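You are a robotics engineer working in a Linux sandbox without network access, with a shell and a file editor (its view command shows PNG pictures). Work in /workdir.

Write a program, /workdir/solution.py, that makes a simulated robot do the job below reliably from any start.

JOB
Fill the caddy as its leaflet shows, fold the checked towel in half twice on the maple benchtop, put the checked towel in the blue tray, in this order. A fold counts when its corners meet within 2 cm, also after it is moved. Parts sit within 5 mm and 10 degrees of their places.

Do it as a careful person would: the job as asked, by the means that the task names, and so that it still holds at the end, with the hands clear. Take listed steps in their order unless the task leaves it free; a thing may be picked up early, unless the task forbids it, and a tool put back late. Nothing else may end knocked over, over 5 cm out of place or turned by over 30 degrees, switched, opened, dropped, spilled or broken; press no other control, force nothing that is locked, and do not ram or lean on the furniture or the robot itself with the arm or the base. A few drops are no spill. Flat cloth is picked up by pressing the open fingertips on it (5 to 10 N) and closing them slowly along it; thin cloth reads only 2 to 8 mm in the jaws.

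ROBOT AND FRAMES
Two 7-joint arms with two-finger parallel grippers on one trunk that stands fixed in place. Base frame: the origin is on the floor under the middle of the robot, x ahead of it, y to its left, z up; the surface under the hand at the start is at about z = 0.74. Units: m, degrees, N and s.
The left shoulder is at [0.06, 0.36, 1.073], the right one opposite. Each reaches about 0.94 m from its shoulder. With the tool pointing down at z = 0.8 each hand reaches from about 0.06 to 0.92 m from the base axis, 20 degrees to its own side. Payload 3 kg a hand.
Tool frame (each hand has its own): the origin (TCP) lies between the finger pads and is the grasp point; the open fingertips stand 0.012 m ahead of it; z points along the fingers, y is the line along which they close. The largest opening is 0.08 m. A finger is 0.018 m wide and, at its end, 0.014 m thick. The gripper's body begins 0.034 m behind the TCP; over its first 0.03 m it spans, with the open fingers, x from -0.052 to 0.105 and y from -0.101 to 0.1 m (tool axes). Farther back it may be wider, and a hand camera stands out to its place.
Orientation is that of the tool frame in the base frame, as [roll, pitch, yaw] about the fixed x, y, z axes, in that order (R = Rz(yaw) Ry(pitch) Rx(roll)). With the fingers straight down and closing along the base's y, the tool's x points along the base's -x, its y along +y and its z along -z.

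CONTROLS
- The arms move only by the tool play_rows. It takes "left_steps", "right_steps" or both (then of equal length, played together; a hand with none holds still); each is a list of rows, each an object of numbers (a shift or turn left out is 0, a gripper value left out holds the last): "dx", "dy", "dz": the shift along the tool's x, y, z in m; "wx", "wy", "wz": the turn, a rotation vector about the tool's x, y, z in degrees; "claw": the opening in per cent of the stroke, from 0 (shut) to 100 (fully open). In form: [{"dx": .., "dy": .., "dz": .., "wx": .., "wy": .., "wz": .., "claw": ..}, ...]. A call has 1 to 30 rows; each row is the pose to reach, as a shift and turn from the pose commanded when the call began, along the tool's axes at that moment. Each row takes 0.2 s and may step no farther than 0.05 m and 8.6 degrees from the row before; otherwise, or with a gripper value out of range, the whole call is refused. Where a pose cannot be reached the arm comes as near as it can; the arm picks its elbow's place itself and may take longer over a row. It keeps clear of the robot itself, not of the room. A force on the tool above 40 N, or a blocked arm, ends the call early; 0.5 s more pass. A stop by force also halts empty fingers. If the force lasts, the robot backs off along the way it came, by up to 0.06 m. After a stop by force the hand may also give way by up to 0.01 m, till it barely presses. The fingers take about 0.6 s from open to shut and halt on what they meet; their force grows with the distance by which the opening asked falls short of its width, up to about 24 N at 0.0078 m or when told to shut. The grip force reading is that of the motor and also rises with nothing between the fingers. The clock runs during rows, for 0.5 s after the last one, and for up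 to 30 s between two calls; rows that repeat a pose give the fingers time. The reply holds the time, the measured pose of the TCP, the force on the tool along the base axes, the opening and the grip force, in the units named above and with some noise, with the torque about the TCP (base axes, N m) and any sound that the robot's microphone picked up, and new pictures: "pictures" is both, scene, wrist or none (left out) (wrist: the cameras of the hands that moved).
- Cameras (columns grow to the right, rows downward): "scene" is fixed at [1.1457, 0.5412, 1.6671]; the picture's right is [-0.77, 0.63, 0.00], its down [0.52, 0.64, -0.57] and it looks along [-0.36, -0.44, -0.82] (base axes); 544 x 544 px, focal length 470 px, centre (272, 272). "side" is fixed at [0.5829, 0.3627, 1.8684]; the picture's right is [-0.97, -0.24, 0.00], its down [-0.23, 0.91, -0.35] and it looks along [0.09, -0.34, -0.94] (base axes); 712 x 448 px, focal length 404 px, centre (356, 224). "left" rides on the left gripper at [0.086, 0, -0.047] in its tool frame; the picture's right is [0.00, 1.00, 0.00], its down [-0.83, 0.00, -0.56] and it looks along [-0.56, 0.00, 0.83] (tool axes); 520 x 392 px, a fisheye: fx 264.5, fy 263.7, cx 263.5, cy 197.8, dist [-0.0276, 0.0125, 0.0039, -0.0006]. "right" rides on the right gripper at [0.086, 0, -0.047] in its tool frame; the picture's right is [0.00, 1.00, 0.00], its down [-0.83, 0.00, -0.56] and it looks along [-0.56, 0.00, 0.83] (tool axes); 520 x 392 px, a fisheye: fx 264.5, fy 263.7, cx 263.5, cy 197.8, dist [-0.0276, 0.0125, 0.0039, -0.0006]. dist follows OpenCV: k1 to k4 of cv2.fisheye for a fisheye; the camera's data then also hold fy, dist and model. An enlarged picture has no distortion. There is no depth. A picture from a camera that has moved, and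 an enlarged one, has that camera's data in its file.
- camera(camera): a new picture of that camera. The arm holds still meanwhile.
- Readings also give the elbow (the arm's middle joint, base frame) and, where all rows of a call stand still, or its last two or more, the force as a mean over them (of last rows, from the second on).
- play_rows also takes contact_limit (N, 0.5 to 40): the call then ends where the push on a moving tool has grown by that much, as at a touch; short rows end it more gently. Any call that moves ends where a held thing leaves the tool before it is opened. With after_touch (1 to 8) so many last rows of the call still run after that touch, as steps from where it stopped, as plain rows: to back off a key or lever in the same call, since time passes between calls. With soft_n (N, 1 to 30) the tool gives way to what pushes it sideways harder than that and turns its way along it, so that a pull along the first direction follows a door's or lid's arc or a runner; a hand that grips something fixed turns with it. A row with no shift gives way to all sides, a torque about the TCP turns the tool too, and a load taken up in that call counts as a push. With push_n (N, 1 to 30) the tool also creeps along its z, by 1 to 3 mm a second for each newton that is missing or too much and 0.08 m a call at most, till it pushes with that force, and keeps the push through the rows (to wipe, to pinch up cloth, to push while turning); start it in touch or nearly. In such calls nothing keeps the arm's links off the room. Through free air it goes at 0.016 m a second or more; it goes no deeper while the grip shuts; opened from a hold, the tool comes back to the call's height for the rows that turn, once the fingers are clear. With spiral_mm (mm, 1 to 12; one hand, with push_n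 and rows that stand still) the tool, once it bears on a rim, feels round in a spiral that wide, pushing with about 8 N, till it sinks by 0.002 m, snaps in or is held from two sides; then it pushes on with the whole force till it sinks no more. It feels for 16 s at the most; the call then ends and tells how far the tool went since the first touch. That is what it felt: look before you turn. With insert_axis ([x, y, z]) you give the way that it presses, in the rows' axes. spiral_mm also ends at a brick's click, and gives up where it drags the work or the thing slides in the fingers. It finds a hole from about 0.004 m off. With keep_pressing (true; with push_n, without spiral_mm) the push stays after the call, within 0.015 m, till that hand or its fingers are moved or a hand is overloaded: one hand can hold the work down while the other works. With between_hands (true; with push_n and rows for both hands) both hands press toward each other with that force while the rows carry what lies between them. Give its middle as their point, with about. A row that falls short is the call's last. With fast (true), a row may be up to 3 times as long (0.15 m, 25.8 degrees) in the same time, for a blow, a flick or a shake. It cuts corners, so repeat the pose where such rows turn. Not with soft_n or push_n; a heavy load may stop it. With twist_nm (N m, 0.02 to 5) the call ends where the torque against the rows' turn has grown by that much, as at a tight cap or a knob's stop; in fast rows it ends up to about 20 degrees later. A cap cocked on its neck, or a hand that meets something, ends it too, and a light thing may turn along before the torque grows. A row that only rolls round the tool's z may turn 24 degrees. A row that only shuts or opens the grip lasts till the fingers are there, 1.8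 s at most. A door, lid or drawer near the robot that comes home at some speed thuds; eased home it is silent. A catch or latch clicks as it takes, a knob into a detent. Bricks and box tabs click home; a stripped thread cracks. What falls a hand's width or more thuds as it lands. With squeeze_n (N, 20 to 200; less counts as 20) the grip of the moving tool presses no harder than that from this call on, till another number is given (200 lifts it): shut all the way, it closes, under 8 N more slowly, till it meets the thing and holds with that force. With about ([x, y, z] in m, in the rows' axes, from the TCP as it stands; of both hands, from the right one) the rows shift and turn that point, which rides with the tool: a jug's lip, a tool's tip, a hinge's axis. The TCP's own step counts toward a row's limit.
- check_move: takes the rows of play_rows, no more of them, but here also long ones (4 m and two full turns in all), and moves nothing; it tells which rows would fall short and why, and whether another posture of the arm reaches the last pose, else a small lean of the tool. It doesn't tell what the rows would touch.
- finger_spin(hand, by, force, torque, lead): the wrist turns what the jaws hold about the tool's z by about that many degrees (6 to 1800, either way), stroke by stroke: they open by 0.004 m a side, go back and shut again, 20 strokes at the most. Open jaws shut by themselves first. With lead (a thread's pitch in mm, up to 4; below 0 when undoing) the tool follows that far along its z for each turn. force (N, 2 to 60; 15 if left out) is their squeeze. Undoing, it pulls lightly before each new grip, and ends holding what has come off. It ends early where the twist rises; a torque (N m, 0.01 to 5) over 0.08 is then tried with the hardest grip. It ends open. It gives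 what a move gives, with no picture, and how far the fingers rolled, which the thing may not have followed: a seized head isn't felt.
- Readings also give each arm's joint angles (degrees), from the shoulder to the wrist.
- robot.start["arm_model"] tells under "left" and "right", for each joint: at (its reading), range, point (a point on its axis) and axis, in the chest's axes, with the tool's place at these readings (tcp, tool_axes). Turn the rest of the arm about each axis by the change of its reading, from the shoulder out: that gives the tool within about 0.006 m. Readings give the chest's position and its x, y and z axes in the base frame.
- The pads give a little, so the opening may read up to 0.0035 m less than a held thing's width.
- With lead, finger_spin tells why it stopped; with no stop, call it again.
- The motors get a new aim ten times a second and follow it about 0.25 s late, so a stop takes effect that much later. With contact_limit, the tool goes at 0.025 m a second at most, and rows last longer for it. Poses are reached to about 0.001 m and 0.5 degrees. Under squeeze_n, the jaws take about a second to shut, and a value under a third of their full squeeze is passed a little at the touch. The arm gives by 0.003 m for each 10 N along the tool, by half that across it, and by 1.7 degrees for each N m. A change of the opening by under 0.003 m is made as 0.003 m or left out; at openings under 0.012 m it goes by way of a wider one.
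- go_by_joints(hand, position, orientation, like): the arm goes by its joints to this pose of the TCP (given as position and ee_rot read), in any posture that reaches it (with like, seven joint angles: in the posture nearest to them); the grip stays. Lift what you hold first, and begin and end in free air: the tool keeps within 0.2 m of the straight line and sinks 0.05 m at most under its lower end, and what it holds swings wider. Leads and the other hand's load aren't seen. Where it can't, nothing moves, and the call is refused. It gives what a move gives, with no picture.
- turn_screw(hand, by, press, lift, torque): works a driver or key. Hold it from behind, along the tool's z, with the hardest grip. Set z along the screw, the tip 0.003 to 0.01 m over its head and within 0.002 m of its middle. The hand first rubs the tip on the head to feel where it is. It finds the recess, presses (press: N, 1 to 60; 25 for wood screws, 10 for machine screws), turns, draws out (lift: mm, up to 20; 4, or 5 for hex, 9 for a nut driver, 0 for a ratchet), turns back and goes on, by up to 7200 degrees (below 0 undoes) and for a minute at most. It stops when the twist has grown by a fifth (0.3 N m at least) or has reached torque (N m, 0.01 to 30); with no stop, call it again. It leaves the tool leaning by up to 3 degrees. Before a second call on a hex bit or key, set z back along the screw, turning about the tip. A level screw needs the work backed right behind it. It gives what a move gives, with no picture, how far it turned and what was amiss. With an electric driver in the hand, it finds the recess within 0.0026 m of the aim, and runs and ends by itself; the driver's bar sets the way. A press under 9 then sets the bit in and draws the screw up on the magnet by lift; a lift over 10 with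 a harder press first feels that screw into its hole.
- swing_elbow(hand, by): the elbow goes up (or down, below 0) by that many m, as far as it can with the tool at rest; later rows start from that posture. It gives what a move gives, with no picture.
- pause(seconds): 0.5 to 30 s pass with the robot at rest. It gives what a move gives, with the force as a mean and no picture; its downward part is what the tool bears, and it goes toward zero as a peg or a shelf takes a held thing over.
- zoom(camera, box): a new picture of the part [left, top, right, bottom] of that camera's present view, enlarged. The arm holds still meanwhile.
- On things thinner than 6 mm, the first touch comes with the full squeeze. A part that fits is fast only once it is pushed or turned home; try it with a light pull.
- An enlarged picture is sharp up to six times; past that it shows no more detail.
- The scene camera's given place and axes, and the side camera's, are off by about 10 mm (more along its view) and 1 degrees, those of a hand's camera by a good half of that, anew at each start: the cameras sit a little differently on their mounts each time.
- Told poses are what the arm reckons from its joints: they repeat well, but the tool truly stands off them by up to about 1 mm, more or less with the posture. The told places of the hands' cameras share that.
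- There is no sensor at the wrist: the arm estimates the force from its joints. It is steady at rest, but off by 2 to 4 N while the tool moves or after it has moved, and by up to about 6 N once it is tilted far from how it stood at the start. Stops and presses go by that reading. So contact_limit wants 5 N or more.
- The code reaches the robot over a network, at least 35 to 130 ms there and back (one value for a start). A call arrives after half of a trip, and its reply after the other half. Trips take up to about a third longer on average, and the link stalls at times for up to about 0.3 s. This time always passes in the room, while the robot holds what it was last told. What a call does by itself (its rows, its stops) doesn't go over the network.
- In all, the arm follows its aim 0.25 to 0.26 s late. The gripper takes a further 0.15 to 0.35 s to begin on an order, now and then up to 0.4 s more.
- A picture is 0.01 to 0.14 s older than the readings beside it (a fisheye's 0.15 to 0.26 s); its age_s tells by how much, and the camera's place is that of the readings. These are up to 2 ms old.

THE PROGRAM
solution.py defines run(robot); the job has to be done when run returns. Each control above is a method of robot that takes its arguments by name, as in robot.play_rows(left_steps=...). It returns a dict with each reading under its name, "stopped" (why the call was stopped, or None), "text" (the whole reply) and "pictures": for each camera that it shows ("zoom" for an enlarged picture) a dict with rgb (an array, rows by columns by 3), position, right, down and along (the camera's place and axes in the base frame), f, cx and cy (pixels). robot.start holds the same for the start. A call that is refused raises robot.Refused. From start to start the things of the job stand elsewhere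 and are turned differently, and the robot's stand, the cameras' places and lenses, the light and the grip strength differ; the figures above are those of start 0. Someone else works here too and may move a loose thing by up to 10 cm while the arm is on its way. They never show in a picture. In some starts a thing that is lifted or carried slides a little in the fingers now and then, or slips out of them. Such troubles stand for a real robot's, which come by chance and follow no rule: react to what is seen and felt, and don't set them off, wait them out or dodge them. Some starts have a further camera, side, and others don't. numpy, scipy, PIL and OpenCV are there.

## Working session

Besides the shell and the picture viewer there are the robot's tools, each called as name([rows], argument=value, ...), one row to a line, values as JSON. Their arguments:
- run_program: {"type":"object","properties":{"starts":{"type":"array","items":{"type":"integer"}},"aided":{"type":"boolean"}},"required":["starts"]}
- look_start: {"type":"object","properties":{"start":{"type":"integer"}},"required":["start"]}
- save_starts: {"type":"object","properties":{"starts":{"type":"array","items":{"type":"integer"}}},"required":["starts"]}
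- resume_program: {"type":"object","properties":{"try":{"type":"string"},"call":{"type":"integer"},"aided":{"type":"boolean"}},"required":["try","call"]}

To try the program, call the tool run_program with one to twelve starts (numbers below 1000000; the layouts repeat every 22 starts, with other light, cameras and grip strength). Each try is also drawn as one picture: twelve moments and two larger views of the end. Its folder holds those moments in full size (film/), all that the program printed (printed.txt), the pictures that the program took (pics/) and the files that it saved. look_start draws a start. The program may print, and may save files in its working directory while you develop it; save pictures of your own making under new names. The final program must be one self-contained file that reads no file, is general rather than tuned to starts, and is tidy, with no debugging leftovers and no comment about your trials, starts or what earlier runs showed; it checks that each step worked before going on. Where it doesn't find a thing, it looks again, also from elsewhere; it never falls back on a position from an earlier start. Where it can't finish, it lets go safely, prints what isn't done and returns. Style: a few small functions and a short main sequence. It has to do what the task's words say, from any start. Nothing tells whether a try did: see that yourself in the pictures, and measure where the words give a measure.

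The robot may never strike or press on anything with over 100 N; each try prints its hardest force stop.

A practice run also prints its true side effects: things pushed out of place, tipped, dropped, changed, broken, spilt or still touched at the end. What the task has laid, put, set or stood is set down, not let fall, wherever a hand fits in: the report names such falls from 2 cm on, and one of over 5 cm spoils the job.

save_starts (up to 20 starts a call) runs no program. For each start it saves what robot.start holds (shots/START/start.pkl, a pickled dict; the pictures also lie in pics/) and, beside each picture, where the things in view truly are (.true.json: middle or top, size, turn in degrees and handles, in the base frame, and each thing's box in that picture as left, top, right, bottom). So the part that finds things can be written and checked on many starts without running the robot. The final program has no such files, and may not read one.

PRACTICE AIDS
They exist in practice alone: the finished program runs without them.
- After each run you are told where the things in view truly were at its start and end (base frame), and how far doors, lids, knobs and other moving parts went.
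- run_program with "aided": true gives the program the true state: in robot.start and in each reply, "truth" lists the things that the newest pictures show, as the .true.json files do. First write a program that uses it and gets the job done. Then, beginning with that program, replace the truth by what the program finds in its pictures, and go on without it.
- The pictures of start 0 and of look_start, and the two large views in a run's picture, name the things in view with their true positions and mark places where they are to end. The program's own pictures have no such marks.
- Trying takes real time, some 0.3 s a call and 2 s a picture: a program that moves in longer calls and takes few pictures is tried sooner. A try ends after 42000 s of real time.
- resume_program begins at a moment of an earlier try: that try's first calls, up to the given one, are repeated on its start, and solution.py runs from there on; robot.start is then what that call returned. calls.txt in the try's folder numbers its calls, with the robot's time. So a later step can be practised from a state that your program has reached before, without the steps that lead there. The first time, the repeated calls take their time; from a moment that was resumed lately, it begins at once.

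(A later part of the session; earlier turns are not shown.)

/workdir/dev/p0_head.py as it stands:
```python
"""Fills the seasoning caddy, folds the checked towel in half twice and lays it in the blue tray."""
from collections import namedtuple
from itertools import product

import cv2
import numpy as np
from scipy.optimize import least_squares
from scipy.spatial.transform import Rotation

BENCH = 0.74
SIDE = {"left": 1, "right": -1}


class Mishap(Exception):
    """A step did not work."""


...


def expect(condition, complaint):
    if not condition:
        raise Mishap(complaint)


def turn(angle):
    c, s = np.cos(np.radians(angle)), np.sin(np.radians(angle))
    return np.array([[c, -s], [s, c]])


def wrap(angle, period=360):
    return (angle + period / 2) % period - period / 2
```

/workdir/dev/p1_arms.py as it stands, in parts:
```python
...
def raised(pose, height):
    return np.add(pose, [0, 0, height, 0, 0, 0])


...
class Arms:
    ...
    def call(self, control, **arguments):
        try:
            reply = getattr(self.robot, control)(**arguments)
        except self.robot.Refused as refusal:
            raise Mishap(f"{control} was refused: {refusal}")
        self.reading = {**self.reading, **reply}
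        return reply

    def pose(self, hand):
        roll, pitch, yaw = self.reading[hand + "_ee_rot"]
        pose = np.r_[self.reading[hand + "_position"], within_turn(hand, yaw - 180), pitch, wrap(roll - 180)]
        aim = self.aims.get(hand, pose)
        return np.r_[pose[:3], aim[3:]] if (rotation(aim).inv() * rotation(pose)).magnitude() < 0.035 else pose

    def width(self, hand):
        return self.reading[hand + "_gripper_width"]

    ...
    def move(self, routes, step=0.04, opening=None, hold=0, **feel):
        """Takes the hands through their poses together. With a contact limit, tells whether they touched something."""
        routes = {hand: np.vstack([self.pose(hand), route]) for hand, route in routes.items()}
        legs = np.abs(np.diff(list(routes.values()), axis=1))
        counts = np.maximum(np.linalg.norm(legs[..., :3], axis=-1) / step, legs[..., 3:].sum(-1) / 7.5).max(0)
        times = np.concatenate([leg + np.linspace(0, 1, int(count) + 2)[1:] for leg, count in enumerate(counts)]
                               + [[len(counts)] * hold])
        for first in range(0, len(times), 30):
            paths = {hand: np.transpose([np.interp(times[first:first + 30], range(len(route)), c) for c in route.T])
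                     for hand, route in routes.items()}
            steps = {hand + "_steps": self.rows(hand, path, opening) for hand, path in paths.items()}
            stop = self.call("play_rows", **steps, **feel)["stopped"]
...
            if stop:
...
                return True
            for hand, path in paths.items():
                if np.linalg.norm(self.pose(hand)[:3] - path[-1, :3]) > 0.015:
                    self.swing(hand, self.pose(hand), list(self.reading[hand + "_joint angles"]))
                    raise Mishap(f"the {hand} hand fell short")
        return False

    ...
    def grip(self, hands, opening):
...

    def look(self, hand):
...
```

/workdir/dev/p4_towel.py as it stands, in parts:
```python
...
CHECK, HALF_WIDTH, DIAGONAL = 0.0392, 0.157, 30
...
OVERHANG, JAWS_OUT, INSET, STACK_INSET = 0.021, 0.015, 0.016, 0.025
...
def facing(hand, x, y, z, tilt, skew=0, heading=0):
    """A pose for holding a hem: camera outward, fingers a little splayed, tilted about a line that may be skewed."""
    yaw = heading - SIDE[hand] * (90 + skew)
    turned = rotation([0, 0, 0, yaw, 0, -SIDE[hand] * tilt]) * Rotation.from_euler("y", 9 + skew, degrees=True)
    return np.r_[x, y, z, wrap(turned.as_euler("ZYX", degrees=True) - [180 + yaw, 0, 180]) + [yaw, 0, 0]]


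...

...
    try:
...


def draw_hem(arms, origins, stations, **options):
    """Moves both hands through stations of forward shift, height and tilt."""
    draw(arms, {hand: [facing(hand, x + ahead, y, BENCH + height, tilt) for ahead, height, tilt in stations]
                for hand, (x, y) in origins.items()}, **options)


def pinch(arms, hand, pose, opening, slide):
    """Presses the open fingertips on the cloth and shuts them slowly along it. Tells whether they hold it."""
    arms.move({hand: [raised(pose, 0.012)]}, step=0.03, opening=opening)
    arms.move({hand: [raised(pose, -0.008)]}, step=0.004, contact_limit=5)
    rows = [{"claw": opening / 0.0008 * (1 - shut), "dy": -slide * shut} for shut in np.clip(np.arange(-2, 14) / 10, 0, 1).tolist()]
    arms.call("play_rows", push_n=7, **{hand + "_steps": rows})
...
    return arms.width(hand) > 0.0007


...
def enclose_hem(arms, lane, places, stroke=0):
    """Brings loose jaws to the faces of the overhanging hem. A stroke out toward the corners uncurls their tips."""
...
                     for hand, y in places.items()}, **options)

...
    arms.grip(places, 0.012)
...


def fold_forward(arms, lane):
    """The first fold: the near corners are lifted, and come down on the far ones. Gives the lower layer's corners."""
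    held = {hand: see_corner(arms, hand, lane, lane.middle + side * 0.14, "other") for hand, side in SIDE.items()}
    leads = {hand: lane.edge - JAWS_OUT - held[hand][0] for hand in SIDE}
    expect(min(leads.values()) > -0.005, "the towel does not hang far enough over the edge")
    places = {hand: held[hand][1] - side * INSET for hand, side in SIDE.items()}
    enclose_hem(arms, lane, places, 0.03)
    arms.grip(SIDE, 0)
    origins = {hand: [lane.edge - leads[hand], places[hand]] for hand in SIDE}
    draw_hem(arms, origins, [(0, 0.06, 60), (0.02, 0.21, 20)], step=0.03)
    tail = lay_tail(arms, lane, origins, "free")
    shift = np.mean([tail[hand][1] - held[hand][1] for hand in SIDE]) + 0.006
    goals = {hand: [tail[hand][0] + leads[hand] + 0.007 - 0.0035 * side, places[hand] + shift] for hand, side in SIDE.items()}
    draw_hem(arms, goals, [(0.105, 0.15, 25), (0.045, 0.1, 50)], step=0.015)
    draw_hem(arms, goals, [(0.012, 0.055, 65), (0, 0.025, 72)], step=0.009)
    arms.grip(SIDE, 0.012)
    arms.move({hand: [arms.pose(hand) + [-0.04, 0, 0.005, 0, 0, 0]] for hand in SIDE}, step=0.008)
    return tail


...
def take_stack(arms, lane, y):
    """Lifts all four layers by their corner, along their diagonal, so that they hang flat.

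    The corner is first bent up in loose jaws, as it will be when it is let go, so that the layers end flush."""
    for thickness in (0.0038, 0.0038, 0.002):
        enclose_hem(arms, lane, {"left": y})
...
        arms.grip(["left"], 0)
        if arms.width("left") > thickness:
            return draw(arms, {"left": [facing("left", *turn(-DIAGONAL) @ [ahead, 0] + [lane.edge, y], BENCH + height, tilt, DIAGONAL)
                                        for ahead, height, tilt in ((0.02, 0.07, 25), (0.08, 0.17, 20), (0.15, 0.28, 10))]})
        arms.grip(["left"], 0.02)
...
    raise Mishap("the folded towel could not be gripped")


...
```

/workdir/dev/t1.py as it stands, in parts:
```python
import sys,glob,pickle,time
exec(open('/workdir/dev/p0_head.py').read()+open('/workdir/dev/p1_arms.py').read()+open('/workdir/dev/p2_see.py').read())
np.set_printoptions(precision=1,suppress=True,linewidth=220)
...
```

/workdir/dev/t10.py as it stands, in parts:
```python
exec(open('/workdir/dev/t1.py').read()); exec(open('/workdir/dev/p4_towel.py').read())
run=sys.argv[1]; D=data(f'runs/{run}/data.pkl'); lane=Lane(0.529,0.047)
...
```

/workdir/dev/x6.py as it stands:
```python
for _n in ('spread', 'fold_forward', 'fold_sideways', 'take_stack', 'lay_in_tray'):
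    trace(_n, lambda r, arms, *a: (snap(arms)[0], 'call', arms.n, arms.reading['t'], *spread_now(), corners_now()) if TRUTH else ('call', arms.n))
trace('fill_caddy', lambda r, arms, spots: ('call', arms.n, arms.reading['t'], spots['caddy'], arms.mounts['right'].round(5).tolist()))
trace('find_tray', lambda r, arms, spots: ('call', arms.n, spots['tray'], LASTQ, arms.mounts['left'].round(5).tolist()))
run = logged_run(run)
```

run_program(starts=[222,229,241,240,236,231], aided=true)

```text
start 222: the program ran to its end; ended at 283 s after 138 calls; force stops 0; side effects: none; picture: runs/076_start222/film.png
truly, at the start (base frame, m): seasoning caddy middle [0.846, -0.319, 0.753], turned -87.0 degrees; wholegrain mustard pot middle [0.698, -0.279, 0.778], turned -85.0 degrees; cayenne tin middle [0.778, -0.134, 0.779], turned -55.0 degrees; cornstarch shaker middle [0.716, -0.408, 0.783], turned -77.0 degrees; small salt shaker middle [0.7, -0.208, 0.774], turned -97.0 degrees; tablespoon scoop middle [0.638, -0.378, 0.75], turned -100.0 degrees; teaspoon scoop middle [0.608, -0.05, 0.748], turned -96.0 degrees; checked towel middle [0.767, 0.067, 0.745], its own corners [[0.588, 0.21, 0.744], [0.809, 0.107, 0.763], [0.916, -0.11, 0.741], [0.9, 0.208, 0.741]], 65% lying open; maple benchtop top [0.93, 0.0, 0.74], turned -90.0 degrees; linen tray top [0.789, 0.417, 0.744], turned -80.0 degrees; blue tray middle [0.789, 0.417, 0.75], turned -80.0 degrees
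truly, at the end (base frame, m): seasoning caddy middle [0.847, -0.319, 0.753], turned -87.0 degrees; wholegrain mustard pot middle [0.873, -0.228, 0.784], turned -77.0 degrees; cayenne tin middle [0.876, -0.292, 0.785], turned 94.0 degrees; cornstarch shaker middle [0.878, -0.355, 0.789], turned -84.0 degrees; small salt shaker middle [0.882, -0.416, 0.78], turned -94.0 degrees; tablespoon scoop middle [0.805, -0.257, 0.756], turned -88.0 degrees; teaspoon scoop middle [0.808, -0.383, 0.754], turned -87.0 degrees; checked towel middle [0.767, 0.067, 0.745], its own corners [[0.588, 0.21, 0.744], [0.809, 0.107, 0.763], [0.916, -0.11, 0.741], [0.9, 0.208, 0.741]], 65% lying open; maple benchtop top [0.93, 0.0, 0.74], turned -90.0 degrees; linen tray top [0.789, 0.417, 0.744], turned -80.0 degrees; blue tray middle [0.789, 0.417, 0.75], turned -80.0 degrees
Looking again: stopped in row 5 (right hand): the held thing left the tool; the commanded pose is now the measured one.
Looking again: the mustard pot is not where it should be.
real 266 sim 283.4

start 229: the program ran to its end; ended at 264 s after 126 calls; force stops 0; side effects: none; picture: runs/076_start229/film.png
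truly, at the start (base frame, m): seasoning caddy middle [0.839, -0.311, 0.753], turned -91.0 degrees; wholegrain mustard pot middle [0.703, -0.288, 0.778], turned -107.0 degrees; cayenne tin middle [0.693, -0.064, 0.779], turned -76.0 degrees; cornstarch shaker middle [0.709, -0.421, 0.783], turned -102.0 degrees; small salt shaker middle [0.765, -0.127, 0.774], turned -98.0 degrees; tablespoon scoop middle [0.631, -0.287, 0.75], turned -84.0 degrees; teaspoon scoop middle [0.583, -0.082, 0.748], turned -78.0 degrees; checked towel middle [0.767, 0.066, 0.745], its own corners [[0.588, 0.21, 0.744], [0.809, 0.107, 0.763], [0.916, -0.11, 0.741], [0.9, 0.207, 0.741]], 65% lying open; maple benchtop top [0.93, 0.0, 0.74], turned -90.0 degrees; linen tray top [0.739, 0.385, 0.744], turned -112.0 degrees; blue tray middle [0.739, 0.385, 0.75], turned -112.0 degrees
truly, at the end (base frame, m): seasoning caddy middle [0.839, -0.311, 0.753], turned -91.0 degrees; wholegrain mustard pot middle [0.872, -0.221, 0.784], turned -108.0 degrees; cayenne tin middle [0.869, -0.286, 0.785], turned 89.0 degrees; cornstarch shaker middle [0.869, -0.346, 0.789], turned -103.0 degrees; small salt shaker middle [0.866, -0.412, 0.78], turned -102.0 degrees; tablespoon scoop middle [0.802, -0.245, 0.756], turned -92.0 degrees; teaspoon scoop middle [0.798, -0.372, 0.754], turned -90.0 degrees; checked towel middle [0.767, 0.066, 0.745], its own corners [[0.588, 0.21, 0.744], [0.809, 0.107, 0.763], [0.916, -0.11, 0.741], [0.9, 0.207, 0.741]], 65% lying open; maple benchtop top [0.93, 0.0, 0.74], turned -90.0 degrees; linen tray top [0.739, 0.385, 0.744], turned -112.0 degrees; blue tray middle [0.739, 0.385, 0.75], turned -112.0 degrees
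Looking again: stopped in row 12 (right hand): the held thing left the tool; the commanded pose is now the measured one.
real 265 sim 264.4

start 241: the program ran to its end; ended at 223 s after 103 calls; force stops 0; side effects: none; picture: runs/076_start241/film.png
truly, at the start (base frame, m): seasoning caddy middle [0.855, -0.286, 0.753], turned -109.0 degrees; wholegrain mustard pot middle [0.699, -0.292, 0.778], turned -82.0 degrees; cayenne tin middle [0.721, -0.097, 0.779], turned -70.0 degrees; cornstarch shaker middle [0.67, -0.397, 0.783], turned -105.0 degrees; small salt shaker middle [0.631, -0.078, 0.774], turned -85.0 degrees; tablespoon scoop middle [0.594, -0.344, 0.75], turned -107.0 degrees; teaspoon scoop middle [0.64, -0.155, 0.748], turned -91.0 degrees; checked towel middle [0.767, 0.066, 0.745], its own corners [[0.588, 0.21, 0.744], [0.809, 0.107, 0.763], [0.916, -0.11, 0.741], [0.9, 0.207, 0.741]], 65% lying open; maple benchtop top [0.93, 0.0, 0.74], turned -90.0 degrees; linen tray top [0.832, 0.353, 0.744], turned -80.0 degrees; blue tray middle [0.832, 0.353, 0.75], turned -80.0 degrees
truly, at the end (base frame, m): seasoning caddy middle [0.855, -0.286, 0.753], turned -109.0 degrees; wholegrain mustard pot middle [0.912, -0.209, 0.784], turned -90.0 degrees; cayenne tin middle [0.892, -0.272, 0.785], turned 71.0 degrees; cornstarch shaker middle [0.871, -0.328, 0.789], turned -103.0 degrees; small salt shaker middle [0.85, -0.39, 0.78], turned -83.0 degrees; tablespoon scoop middle [0.839, -0.213, 0.756], turned -108.0 degrees; teaspoon scoop middle [0.796, -0.333, 0.754], turned -109.0 degrees; checked towel middle [0.767, 0.066, 0.745], its own corners [[0.588, 0.21, 0.744], [0.809, 0.107, 0.763], [0.916, -0.11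, 0.741], [0.9, 0.207, 0.741]], 65% lying open; maple benchtop top [0.93, 0.0, 0.74], turned -90.0 degrees; linen tray top [0.832, 0.353, 0.744], turned -80.0 degrees; blue tray middle [0.832, 0.353, 0.75], turned -80.0 degrees
real 227 sim 222.6

start 240: the program ran to its end; ended at 217 s after 104 calls; force stops 0; side effects: none; picture: runs/076_start240/film.png
truly, at the start (base frame, m): seasoning caddy middle [0.846, -0.279, 0.753], turned -103.0 degrees; wholegrain mustard pot middle [0.694, -0.292, 0.778], turned -109.0 degrees; cayenne tin middle [0.693, -0.035, 0.779], turned -69.0 degrees; cornstarch shaker middle [0.697, -0.424, 0.783], turned -87.0 degrees; small salt shaker middle [0.708, -0.211, 0.774], turned -90.0 degrees; tablespoon scoop middle [0.594, -0.325, 0.75], turned -93.0 degrees; teaspoon scoop middle [0.601, -0.104, 0.748], turned -114.0 degrees; checked towel middle [0.767, 0.066, 0.745], its own corners [[0.588, 0.21, 0.744], [0.809, 0.107, 0.763], [0.916, -0.11, 0.741], [0.9, 0.207, 0.741]], 65% lying open; maple benchtop top [0.93, 0.0, 0.74], turned -90.0 degrees; linen tray top [0.832, 0.39, 0.744], turned -110.0 degrees; blue tray middle [0.832, 0.39, 0.75], turned -110.0 degrees
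truly, at the end (base frame, m): seasoning caddy middle [0.844, -0.279, 0.753], turned -104.0 degrees; wholegrain mustard pot middle [0.896, -0.199, 0.784], turned -112.0 degrees; cayenne tin middle [0.881, -0.261, 0.785], turned 76.0 degrees; cornstarch shaker middle [0.865, -0.322, 0.789], turned -91.0 degrees; small salt shaker middle [0.851, -0.383, 0.78], turned -93.0 degrees; tablespoon scoop middle [0.822, -0.208, 0.756], turned -103.0 degrees; teaspoon scoop middle [0.791, -0.33, 0.754], turned -104.0 degrees; checked towel middle [0.767, 0.066, 0.745], its own corners [[0.588, 0.21, 0.744], [0.809, 0.107, 0.763], [0.916, -0.11, 0.741], [0.9, 0.207, 0.741]], 65% lying open; maple benchtop top [0.93, 0.0, 0.74], turned -90.0 degrees; linen tray top [0.832, 0.39, 0.744], turned -110.0 degrees; blue tray middle [0.832, 0.39, 0.75], turned -110.0 degrees
real 221 sim 217.3

start 236: the program ran to its end; ended at 384 s after 180 calls; force stops 0; side effects: none; picture: runs/076_start236/film.png
truly, at the start (base frame, m): seasoning caddy middle [0.856, -0.326, 0.753], turned -75.0 degrees; wholegrain mustard pot middle [0.696, -0.276, 0.778], turned -86.0 degrees; cayenne tin middle [0.672, -0.079, 0.779], turned -98.0 degrees; cornstarch shaker middle [0.681, -0.41, 0.783], turned -89.0 degrees; small salt shaker middle [0.714, -0.198, 0.774], turned -81.0 degrees; tablespoon scoop middle [0.58, -0.287, 0.75], turned -93.0 degrees; teaspoon scoop middle [0.587, -0.128, 0.748], turned -72.0 degrees; checked towel middle [0.767, 0.066, 0.745], its own corners [[0.588, 0.21, 0.744], [0.809, 0.107, 0.763], [0.916, -0.11, 0.741], [0.9, 0.207, 0.741]], 65% lying open; maple benchtop top [0.93, 0.0, 0.74], turned -90.0 degrees; linen tray top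 [0.806, 0.399, 0.744], turned -111.0 degrees
truly, at the end (base frame, m): seasoning caddy middle [0.857, -0.326, 0.753], turned -75.0 degrees; wholegrain mustard pot middle [0.862, -0.232, 0.784], turned -90.0 degrees; cayenne tin middle [0.878, -0.294, 0.785], turned 106.0 degrees; cornstarch shaker middle [0.895, -0.354, 0.789], turned 77.0 degrees; small salt shaker middle [0.912, -0.414, 0.78], turned -86.0 degrees; tablespoon scoop middle [0.803, -0.274, 0.756], turned -75.0 degrees; teaspoon scoop middle [0.835, -0.398, 0.754], turned -74.0 degrees; checked towel middle [0.767, 0.066, 0.745], its own corners [[0.588, 0.21, 0.744], [0.809, 0.107, 0.763], [0.916, -0.11, 0.741], [0.9, 0.207, 0.741]], 65% lying open; maple benchtop top [0.93, 0.0, 0.74], turned -90.0 degrees; linen tray top [0.806, 0.399, 0.744], turned -111.0 degrees; blue tray middle [0.806, 0.399, 0.75], turned -111.0 degrees
Looking again: the cornstarch shaker is not where it should be.
Looking again: stopped in row 7 (right hand): the held thing left the tool; the commanded pose is now the measured one.
real 356 sim 384.1

start 231: the program ran to its end; ended at 266 s after 126 calls; force stops 0; side effects: none; picture: runs/076_start231/film.png
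truly, at the start (base frame, m): seasoning caddy middle [0.851, -0.29, 0.753], turned -82.0 degrees; wholegrain mustard pot middle [0.716, -0.292, 0.778], turned -85.0 degrees; cayenne tin middle [0.715, -0.135, 0.779], turned -92.0 degrees; cornstarch shaker middle [0.725, -0.39, 0.783], turned -87.0 degrees; small salt shaker middle [0.693, -0.226, 0.774], turned -78.0 degrees; tablespoon scoop middle [0.636, -0.346, 0.75], turned -68.0 degrees; teaspoon scoop middle [0.647, -0.14, 0.748], turned -118.0 degrees; checked towel middle [0.767, 0.066, 0.745], its own corners [[0.588, 0.21, 0.744], [0.809, 0.107, 0.763], [0.916, -0.11, 0.741], [0.9, 0.207, 0.741]], 65% lying open; maple benchtop top [0.93, 0.0, 0.74], turned -90.0 degrees; linen tray top [0.792, 0.397, 0.744], turned -76.0 degrees; blue tray middle [0.792, 0.397, 0.75], turned -76.0 degrees
truly, at the end (base frame, m): seasoning caddy middle [0.852, -0.29, 0.753], turned -82.0 degrees; wholegrain mustard pot middle [0.869, -0.197, 0.784], turned -77.0 degrees; cayenne tin middle [0.877, -0.262, 0.785], turned 98.0 degrees; cornstarch shaker middle [0.887, -0.323, 0.789], turned -89.0 degrees; small salt shaker middle [0.895, -0.383, 0.78], turned -80.0 degrees; tablespoon scoop middle [0.804, -0.232, 0.756], turned -82.0 degrees; teaspoon scoop middle [0.822, -0.358, 0.754], turned -82.0 degrees; checked towel middle [0.767, 0.066, 0.745], its own corners [[0.588, 0.21, 0.744], [0.809, 0.107, 0.763], [0.916, -0.11, 0.741], [0.9, 0.207, 0.741]], 65% lying open; maple benchtop top [0.93, 0.0, 0.74], turned -90.0 degrees; linen tray top [0.792, 0.397, 0.744], turned -76.0 degrees; blue tray middle [0.792, 0.397, 0.75], turned -76.0 degrees
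Looking again: stopped in row 7 (right hand): the held thing left the tool; the commanded pose is now the measured one.
real 258 sim 265.7
```

resume_program(try="075_start221", call=198, aided=true)

```text
start 221: the program ran to its end; ended at 464 s after 17 calls; force stops 0; side effects: none; picture: runs/077_start221/film.png
truly, at the start (base frame, m): seasoning caddy middle [0.838, -0.261, 0.753], turned -85.0 degrees; wholegrain mustard pot middle [0.705, -0.28, 0.778], turned -72.0 degrees; cayenne tin middle [0.695, -0.071, 0.779], turned -66.0 degrees; cornstarch shaker middle [0.713, -0.38, 0.783], turned -80.0 degrees; small salt shaker middle [0.694, -0.204, 0.774], turned -77.0 degrees; tablespoon scoop middle [0.626, -0.34, 0.75], turned -76.0 degrees; teaspoon scoop middle [0.616, -0.163, 0.748], turned -85.0 degrees; checked towel middle [0.767, 0.066, 0.745], its own corners [[0.588, 0.21, 0.744], [0.809, 0.107, 0.763], [0.916, -0.11, 0.741], [0.9, 0.207, 0.741]], 65% lying open; maple benchtop top [0.93, 0.0, 0.74], turned -90.0 degrees; linen tray top [0.862, 0.413, 0.744], turned -119.0 degrees; blue tray middle [0.862, 0.413, 0.75], turned -119.0 degrees
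truly, at the end (base frame, m): seasoning caddy middle [0.838, -0.261, 0.753], turned -85.0 degrees; wholegrain mustard pot middle [0.859, -0.169, 0.784], turned -66.0 degrees; cayenne tin middle [0.865, -0.233, 0.785], turned 97.0 degrees; cornstarch shaker middle [0.871, -0.295, 0.789], turned -83.0 degrees; small salt shaker middle [0.878, -0.359, 0.78], turned -81.0 degrees; tablespoon scoop middle [0.792, -0.201, 0.756], turned -84.0 degrees; teaspoon scoop middle [0.805, -0.326, 0.754], turned -83.0 degrees; checked towel middle [0.856, 0.418, 0.748], its own corners [[0.814, 0.532, 0.749], [0.816, 0.526, 0.748], [0.813, 0.526, 0.747], [0.806, 0.521, 0.745]], 27% lying open; maple benchtop top [0.93, 0.0, 0.74], turned -90.0 degrees; linen tray top [0.862, 0.413, 0.744], turned -119.0 degrees; blue tray middle [0.862, 0.413, 0.75], turned -119.0 degrees
real 737 sim 463.6
```

resume_program(try="075_start114", call=194, aided=true)

```text
start 114: the program ran to its end; ended at 413 s after 5 calls; force stops 0; side effects: side towel is still touched; picture: runs/078_start114/film.png
truly, at the start (base frame, m): seasoning caddy middle [0.836, -0.271, 0.753], turned -96.0 degrees; wholegrain mustard pot middle [0.702, -0.275, 0.778], turned -77.0 degrees; cayenne tin middle [0.716, -0.082, 0.779], turned -62.0 degrees; cornstarch shaker middle [0.694, -0.387, 0.783], turned -89.0 degrees; small salt shaker middle [0.63, -0.093, 0.774], turned -111.0 degrees; tablespoon scoop middle [0.604, -0.325, 0.75], turned -93.0 degrees; teaspoon scoop middle [0.629, -0.172, 0.748], turned -95.0 degrees; checked towel middle [0.767, 0.066, 0.745], its own corners [[0.588, 0.21, 0.744], [0.809, 0.107, 0.763], [0.916, -0.11, 0.741], [0.9, 0.207, 0.741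]], 65% lying open; maple benchtop top [0.93, 0.0, 0.74], turned -90.0 degrees; linen tray top [0.745, 0.35, 0.744], turned -94.0 degrees; blue tray middle [0.745, 0.35, 0.75], turned -94.0 degrees
truly, at the end (base frame, m): seasoning caddy middle [0.836, -0.271, 0.753], turned -96.0 degrees; wholegrain mustard pot middle [0.877, -0.185, 0.784], turned -93.0 degrees; cayenne tin middle [0.869, -0.25, 0.785], turned 83.0 degrees; cornstarch shaker middle [0.861, -0.31, 0.789], turned -84.0 degrees; small salt shaker middle [0.854, -0.374, 0.78], turned -107.0 degrees; tablespoon scoop middle [0.804, -0.203, 0.756], turned -97.0 degrees; teaspoon scoop middle [0.791, -0.329, 0.754], turned -96.0 degrees; checked towel middle [0.588, 0.118, 0.745], its own corners [[0.491, 0.189, 0.754], [0.499, 0.19, 0.752], [0.487, 0.184, 0.746], [0.503, 0.181, 0.746]], 26% lying open; maple benchtop top [0.93, 0.0, 0.74], turned -90.0 degrees; linen tray top [0.745, 0.35, 0.744], turned -94.0 degrees; blue tray middle [0.745, 0.35, 0.75], turned -94.0 degrees
FAILED stopped in row 3 (left hand): the held thing left the tool; the commanded pose is now the measured one
real 669 sim 413.3
```

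```bash
cd /workdir/dev; cat ../runs/077_start221/note.txt ../runs/078_start114/note.txt | grep -v look | cut -c1-150; for d in ../runs/076_*; do echo $(basename $d) $(awk '/plan_move/{p=$2} /^   lower/&&p=="tablespoon"{printf "%s/%s ",$2,$3} /left the tool/{printf "SLIP(%s) ",p}' $d/note.txt) $(grep 'confirm tablespoon' $d/note.txt | tail -1 | cut -c22-120); done
python - <<'E'
def rep(a,b):
    global s
    assert s.count(a)==1,a
    s=s.replace(a,b)
s=open('p0_head.py').read()
rep('''def expect(''','''class Slip(Mishap):
    """The robot felt something leave the jaws."""


def expect(''')
open('p0_head.py','w').write(s)
s=open('p1_arms.py').read()
rep('''            if stop:
                expect(feel and "left the tool" not in stop, stop)
''','''            if stop and "left the tool" in stop:
                raise Slip("something has slipped out of the jaws")
            if stop:
                expect(feel, stop)
''')
rep('''        self.call("play_rows", **{hand + "_steps": [{"claw": float(opening / 0.0008)}] * 2 for hand in hands})
''','''        steps = {hand + "_steps": [{"claw": float(opening / 0.0008)}] * 2 for hand in hands}
        if self.call("play_rows", **steps)["stopped"]:
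            self.call("play_rows", **steps)
''')
open('p1_arms.py','w').write(s)
s=open('p4_towel.py').read()
rep('''def draw_hem(''','''def glide(arms, poses, **options):
    """Moves jaws that lie loosely round the cloth. It may come off a pad then."""
    try:
        arms.move({hand: [pose] for hand, pose in poses.items()}, **options)
    except Slip:
        glide(arms, poses, **options)


def draw_hem(''')
rep(s[s.index('    def go(stations'):s.index('def fold_forward')],'''    for ahead, out, height, tilt, step, opening in (
            (-0.055, -stroke, 0.015, 78, 0.04, 0.075), (-0.03, -stroke, 0.002, 86, 0.04, 0.075), (0, -stroke, 0.002, 86, 0.01, 0.075),
            (0, stroke / 4, 0.005, 82, 0.008, 0.012), (0, 0, 0.003, 80, 0.008, 0.012)):
        if opening < arms.width(next(iter(places))) - 0.01:
            arms.grip(places, opening)
        glide(arms, {hand: facing(hand, lane.edge - JAWS_OUT + ahead, y + SIDE[hand] * out, BENCH + height, tilt)
                     for hand, y in places.items()}, step=step, opening=opening)


''')
rep(s[s.index('    for ahead, out, height, tilt, step, opening in ('):s.index('def fold_forward')],'''    def go(ahead, out, height, tilt, **options):
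        glide(arms, {hand: facing(hand, lane.edge - JAWS_OUT + ahead, y + SIDE[hand] * out, BENCH + height, tilt)
                     for hand, y in places.items()}, **options)

    go(-0.045, -stroke, 0.008, 82, opening=0.075)
    go(0, -stroke, 0.002, 86, step=0.01)
    arms.grip(places, 0.012)
    go(0, stroke / 4, 0.005, 82, step=0.008)
    go(0, 0, 0.003, 80, step=0.008)


''')
rep('''        arms.move({"left": [facing("left", lane.edge - 0.012, y + 0.002, BENCH + 0.011, 55, DIAGONAL),
                            facing("left", lane.edge - 0.007, y + 0.001, BENCH + 0.018, 30, DIAGONAL)]})
''','''        glide(arms, {"left": facing("left", lane.edge - 0.012, y + 0.002, BENCH + 0.011, 55, DIAGONAL)})
        glide(arms, {"left": facing("left", lane.edge - 0.007, y + 0.001, BENCH + 0.018, 30, DIAGONAL)})
''')
rep('''        arms.move({"left": [facing("left", lane.edge - 0.05, y, BENCH + 0.03, 55)]}, step=0.015)
''','''        glide(arms, {"left": facing("left", lane.edge - 0.05, y, BENCH + 0.03, 55)}, step=0.015)
''')
rep("arms.move({hand: [raised(arms.pose(hand), 0.006)]}, hold=2)","glide(arms, {hand: raised(arms.pose(hand), 0.006)}, opening=0, hold=2)")
open('p4_towel.py','w').write(s)
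E
python res.py 075_start221:3 075_start114:3 075_start151:3
```

```text
   grip 0.012 [0.0121]
   grip 0 [0.0047]
   draw 445.4 0.0045 0.0128
   take_stack 0 call 8 445.4 pairs [8, 9, 17, 3, 9, 11] top 1.045 [[661, 133, 1045], [661, 132, 1037], [659, 130, 1037], [655, 124, 1032]]
   draw 449.4 0.0045 0.0128
   locate tray True [  0.863   0.417   0.    150.279   0.      0.   ] 0.93 err [0.9, 3.5, 0.0] 89.3 0
   draw 455.3 0.0045 0.0128
   locate tray True [  0.866   0.412   0.    149.758   0.      0.   ] 0.88 err [3.7, -0.9, 0.0] 88.8 0
   draw 457.3 0.0045 0.0128
   grip 0.03 [0.0301]
   seen 3 [[814, 532, 749], [816, 526, 748], [813, 526, 747], [806, 521, 745]]
   lay_in_tray 4 call 17 463.6 pairs [6, 9, 14, 3, 6, 12] top 0.767 [[814, 532, 749], [816, 526, 748], [813, 526, 747], [806, 521, 745]]
   grip 0.012 [0.0139]
5 413.3 ['take_stack', 'run'] stopped in row 3 (left hand): the held thing left the tool; the commanded pose is now the measured one 
   !! take_stack stopped in row 3 (left hand): the held thing left the tool; the commanded pose is now the measured one
076_start222 SLIP(mustard) -0.2/0.0524 5.8/0.036 0.68 [-0. 0.4 0. -0.4] err [-0.7, -0.3, 0.0] 0.9 0
076_start229 0.0/0.0522 8.3/0.036 SLIP(teaspoon) 0.78 [ 0.7 1.7 0. -0.2] err [0.5, 1.8, 0.0] 0.3 0
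076_start231 0.0/0.0516 8.3/0.0363 SLIP(teaspoon) 0.77 [ 0.8 0.7 0. -0.4] err [0.7, 1.8, 0.0] -0.9 0
076_start236 SLIP(cornstarch) 0.1/0.0517 5.5/0.0363 0.55 [ 0.4 1.4 0. -0.1] err [-1.8, 0.4, 0.0] 0.5 0
076_start240 0.4/0.0525 9.4/0.036 0.81 [1.8 1. 0. 0.3] err [0.9, 0.9, 0.0] -0.1 0
076_start241 1.0/0.0524 8.3/0.036 0.74 [1.6 1.9 0. 0.5] err [-0.2, 4.5, 0.0] -0.4 0
1083 ../solution.py
075_start221 call 198 430.9
075_start114 call 194 406.2
075_start151 call 195 404.9
```

resume_program(try="075_start114", call=194, aided=true)

```text
start 114: the program ran to its end; ended at 441 s after 19 calls; force stops 0; side effects: none; picture: runs/079_start114/film.png
truly, at the start (base frame, m): seasoning caddy middle [0.836, -0.271, 0.753], turned -96.0 degrees; wholegrain mustard pot middle [0.702, -0.275, 0.778], turned -77.0 degrees; cayenne tin middle [0.716, -0.082, 0.779], turned -62.0 degrees; cornstarch shaker middle [0.694, -0.387, 0.783], turned -89.0 degrees; small salt shaker middle [0.63, -0.093, 0.774], turned -111.0 degrees; tablespoon scoop middle [0.604, -0.325, 0.75], turned -93.0 degrees; teaspoon scoop middle [0.629, -0.172, 0.748], turned -95.0 degrees; checked towel middle [0.767, 0.066, 0.745], its own corners [[0.588, 0.21, 0.744], [0.809, 0.107, 0.763], [0.916, -0.11, 0.741], [0.9, 0.207, 0.741]], 65% lying open; maple benchtop top [0.93, 0.0, 0.74], turned -90.0 degrees; linen tray top [0.745, 0.35, 0.744], turned -94.0 degrees; blue tray middle [0.745, 0.35, 0.75], turned -94.0 degrees
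truly, at the end (base frame, m): seasoning caddy middle [0.836, -0.271, 0.753], turned -96.0 degrees; wholegrain mustard pot middle [0.877, -0.185, 0.784], turned -93.0 degrees; cayenne tin middle [0.869, -0.25, 0.785], turned 83.0 degrees; cornstarch shaker middle [0.861, -0.31, 0.789], turned -84.0 degrees; small salt shaker middle [0.854, -0.374, 0.78], turned -107.0 degrees; tablespoon scoop middle [0.804, -0.203, 0.756], turned -97.0 degrees; teaspoon scoop middle [0.791, -0.329, 0.754], turned -96.0 degrees; checked towel middle [0.731, 0.361, 0.75], its own corners [[0.645, 0.441, 0.752], [0.652, 0.441, 0.751], [0.638, 0.437, 0.747], [0.65, 0.434, 0.745]], 27% lying open; maple benchtop top [0.93, 0.0, 0.74], turned -90.0 degrees; linen tray top [0.745, 0.35, 0.744], turned -94.0 degrees; blue tray middle [0.745, 0.35, 0.75], turned -94.0 degrees
real 102 sim 440.6
```

```bash
cd /workdir; ls dev; cat dev/mk.sh; wc -l dev/p*.py
```

```text
base.py
cloth0.py
cloth1.py
cloth2.py
crop.py
dbg.py
dm.py
e1.py
e10.py
e11.py
e12.py
e13.py
e14.py
e15.py
e16.py
e17.py
e18.py
e19.py
e2.py
e20.py
e21.py
e22.py
e23.py
e24.py
e25.py
e26.py
e27.py
e28.py
e29.py
e3.py
e30.py
e31.py
e32.py
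e33.py
e34.py
e35.py
e36.py
e4.py
e5.py
e6.py
e7.py
e8.py
e9.py
k2.py
kin.py
known.py
mk.sh
mont.py
mounts.pkl
old_p4_067.txt
ortho.py
ortho1.py
ortho2.py
p0_head.py
p1_arms.py
p2_see.py
p3_caddy.py
p4_towel.py
p5_main.py
plan1.py
res.py
see.py
sum.sh
sum2.sh
t1.py
t10.py
t11.py
t12.py
t13.py
t14.py
t15.py
t16.py
t17.py
t18.py
t2.py
t3.py
t4.py
t5.py
t6.py
t7.py
t8.py
t9.py
tails.py
top.py
x1.py
x10.py
x11.py
x12.py
x13.py
x2.py
x3.py
x4.py
x5.py
x6.py
x7.py
x8.py
x9.py
xr.py
#!/bin/bash
# mk.sh [x-file]: no argument = final program; else logging + that experiment
cd /workdir/dev
if [ -z "$1" ]; then cat p[0-9]_*.py > ../solution.py; else cat p[0-9]_*.py dbg.py "$@" > ../solution.py; fi
python -c "import ast;ast.parse(open('../solution.py').read())"; wc -l ../solution.py
   35 dev/p0_head.py
  121 dev/p1_arms.py
  237 dev/p2_see.py
  241 dev/p3_caddy.py
  304 dev/p4_towel.py
   38 dev/p5_main.py
   53 dev/plan1.py
 1029 total
```

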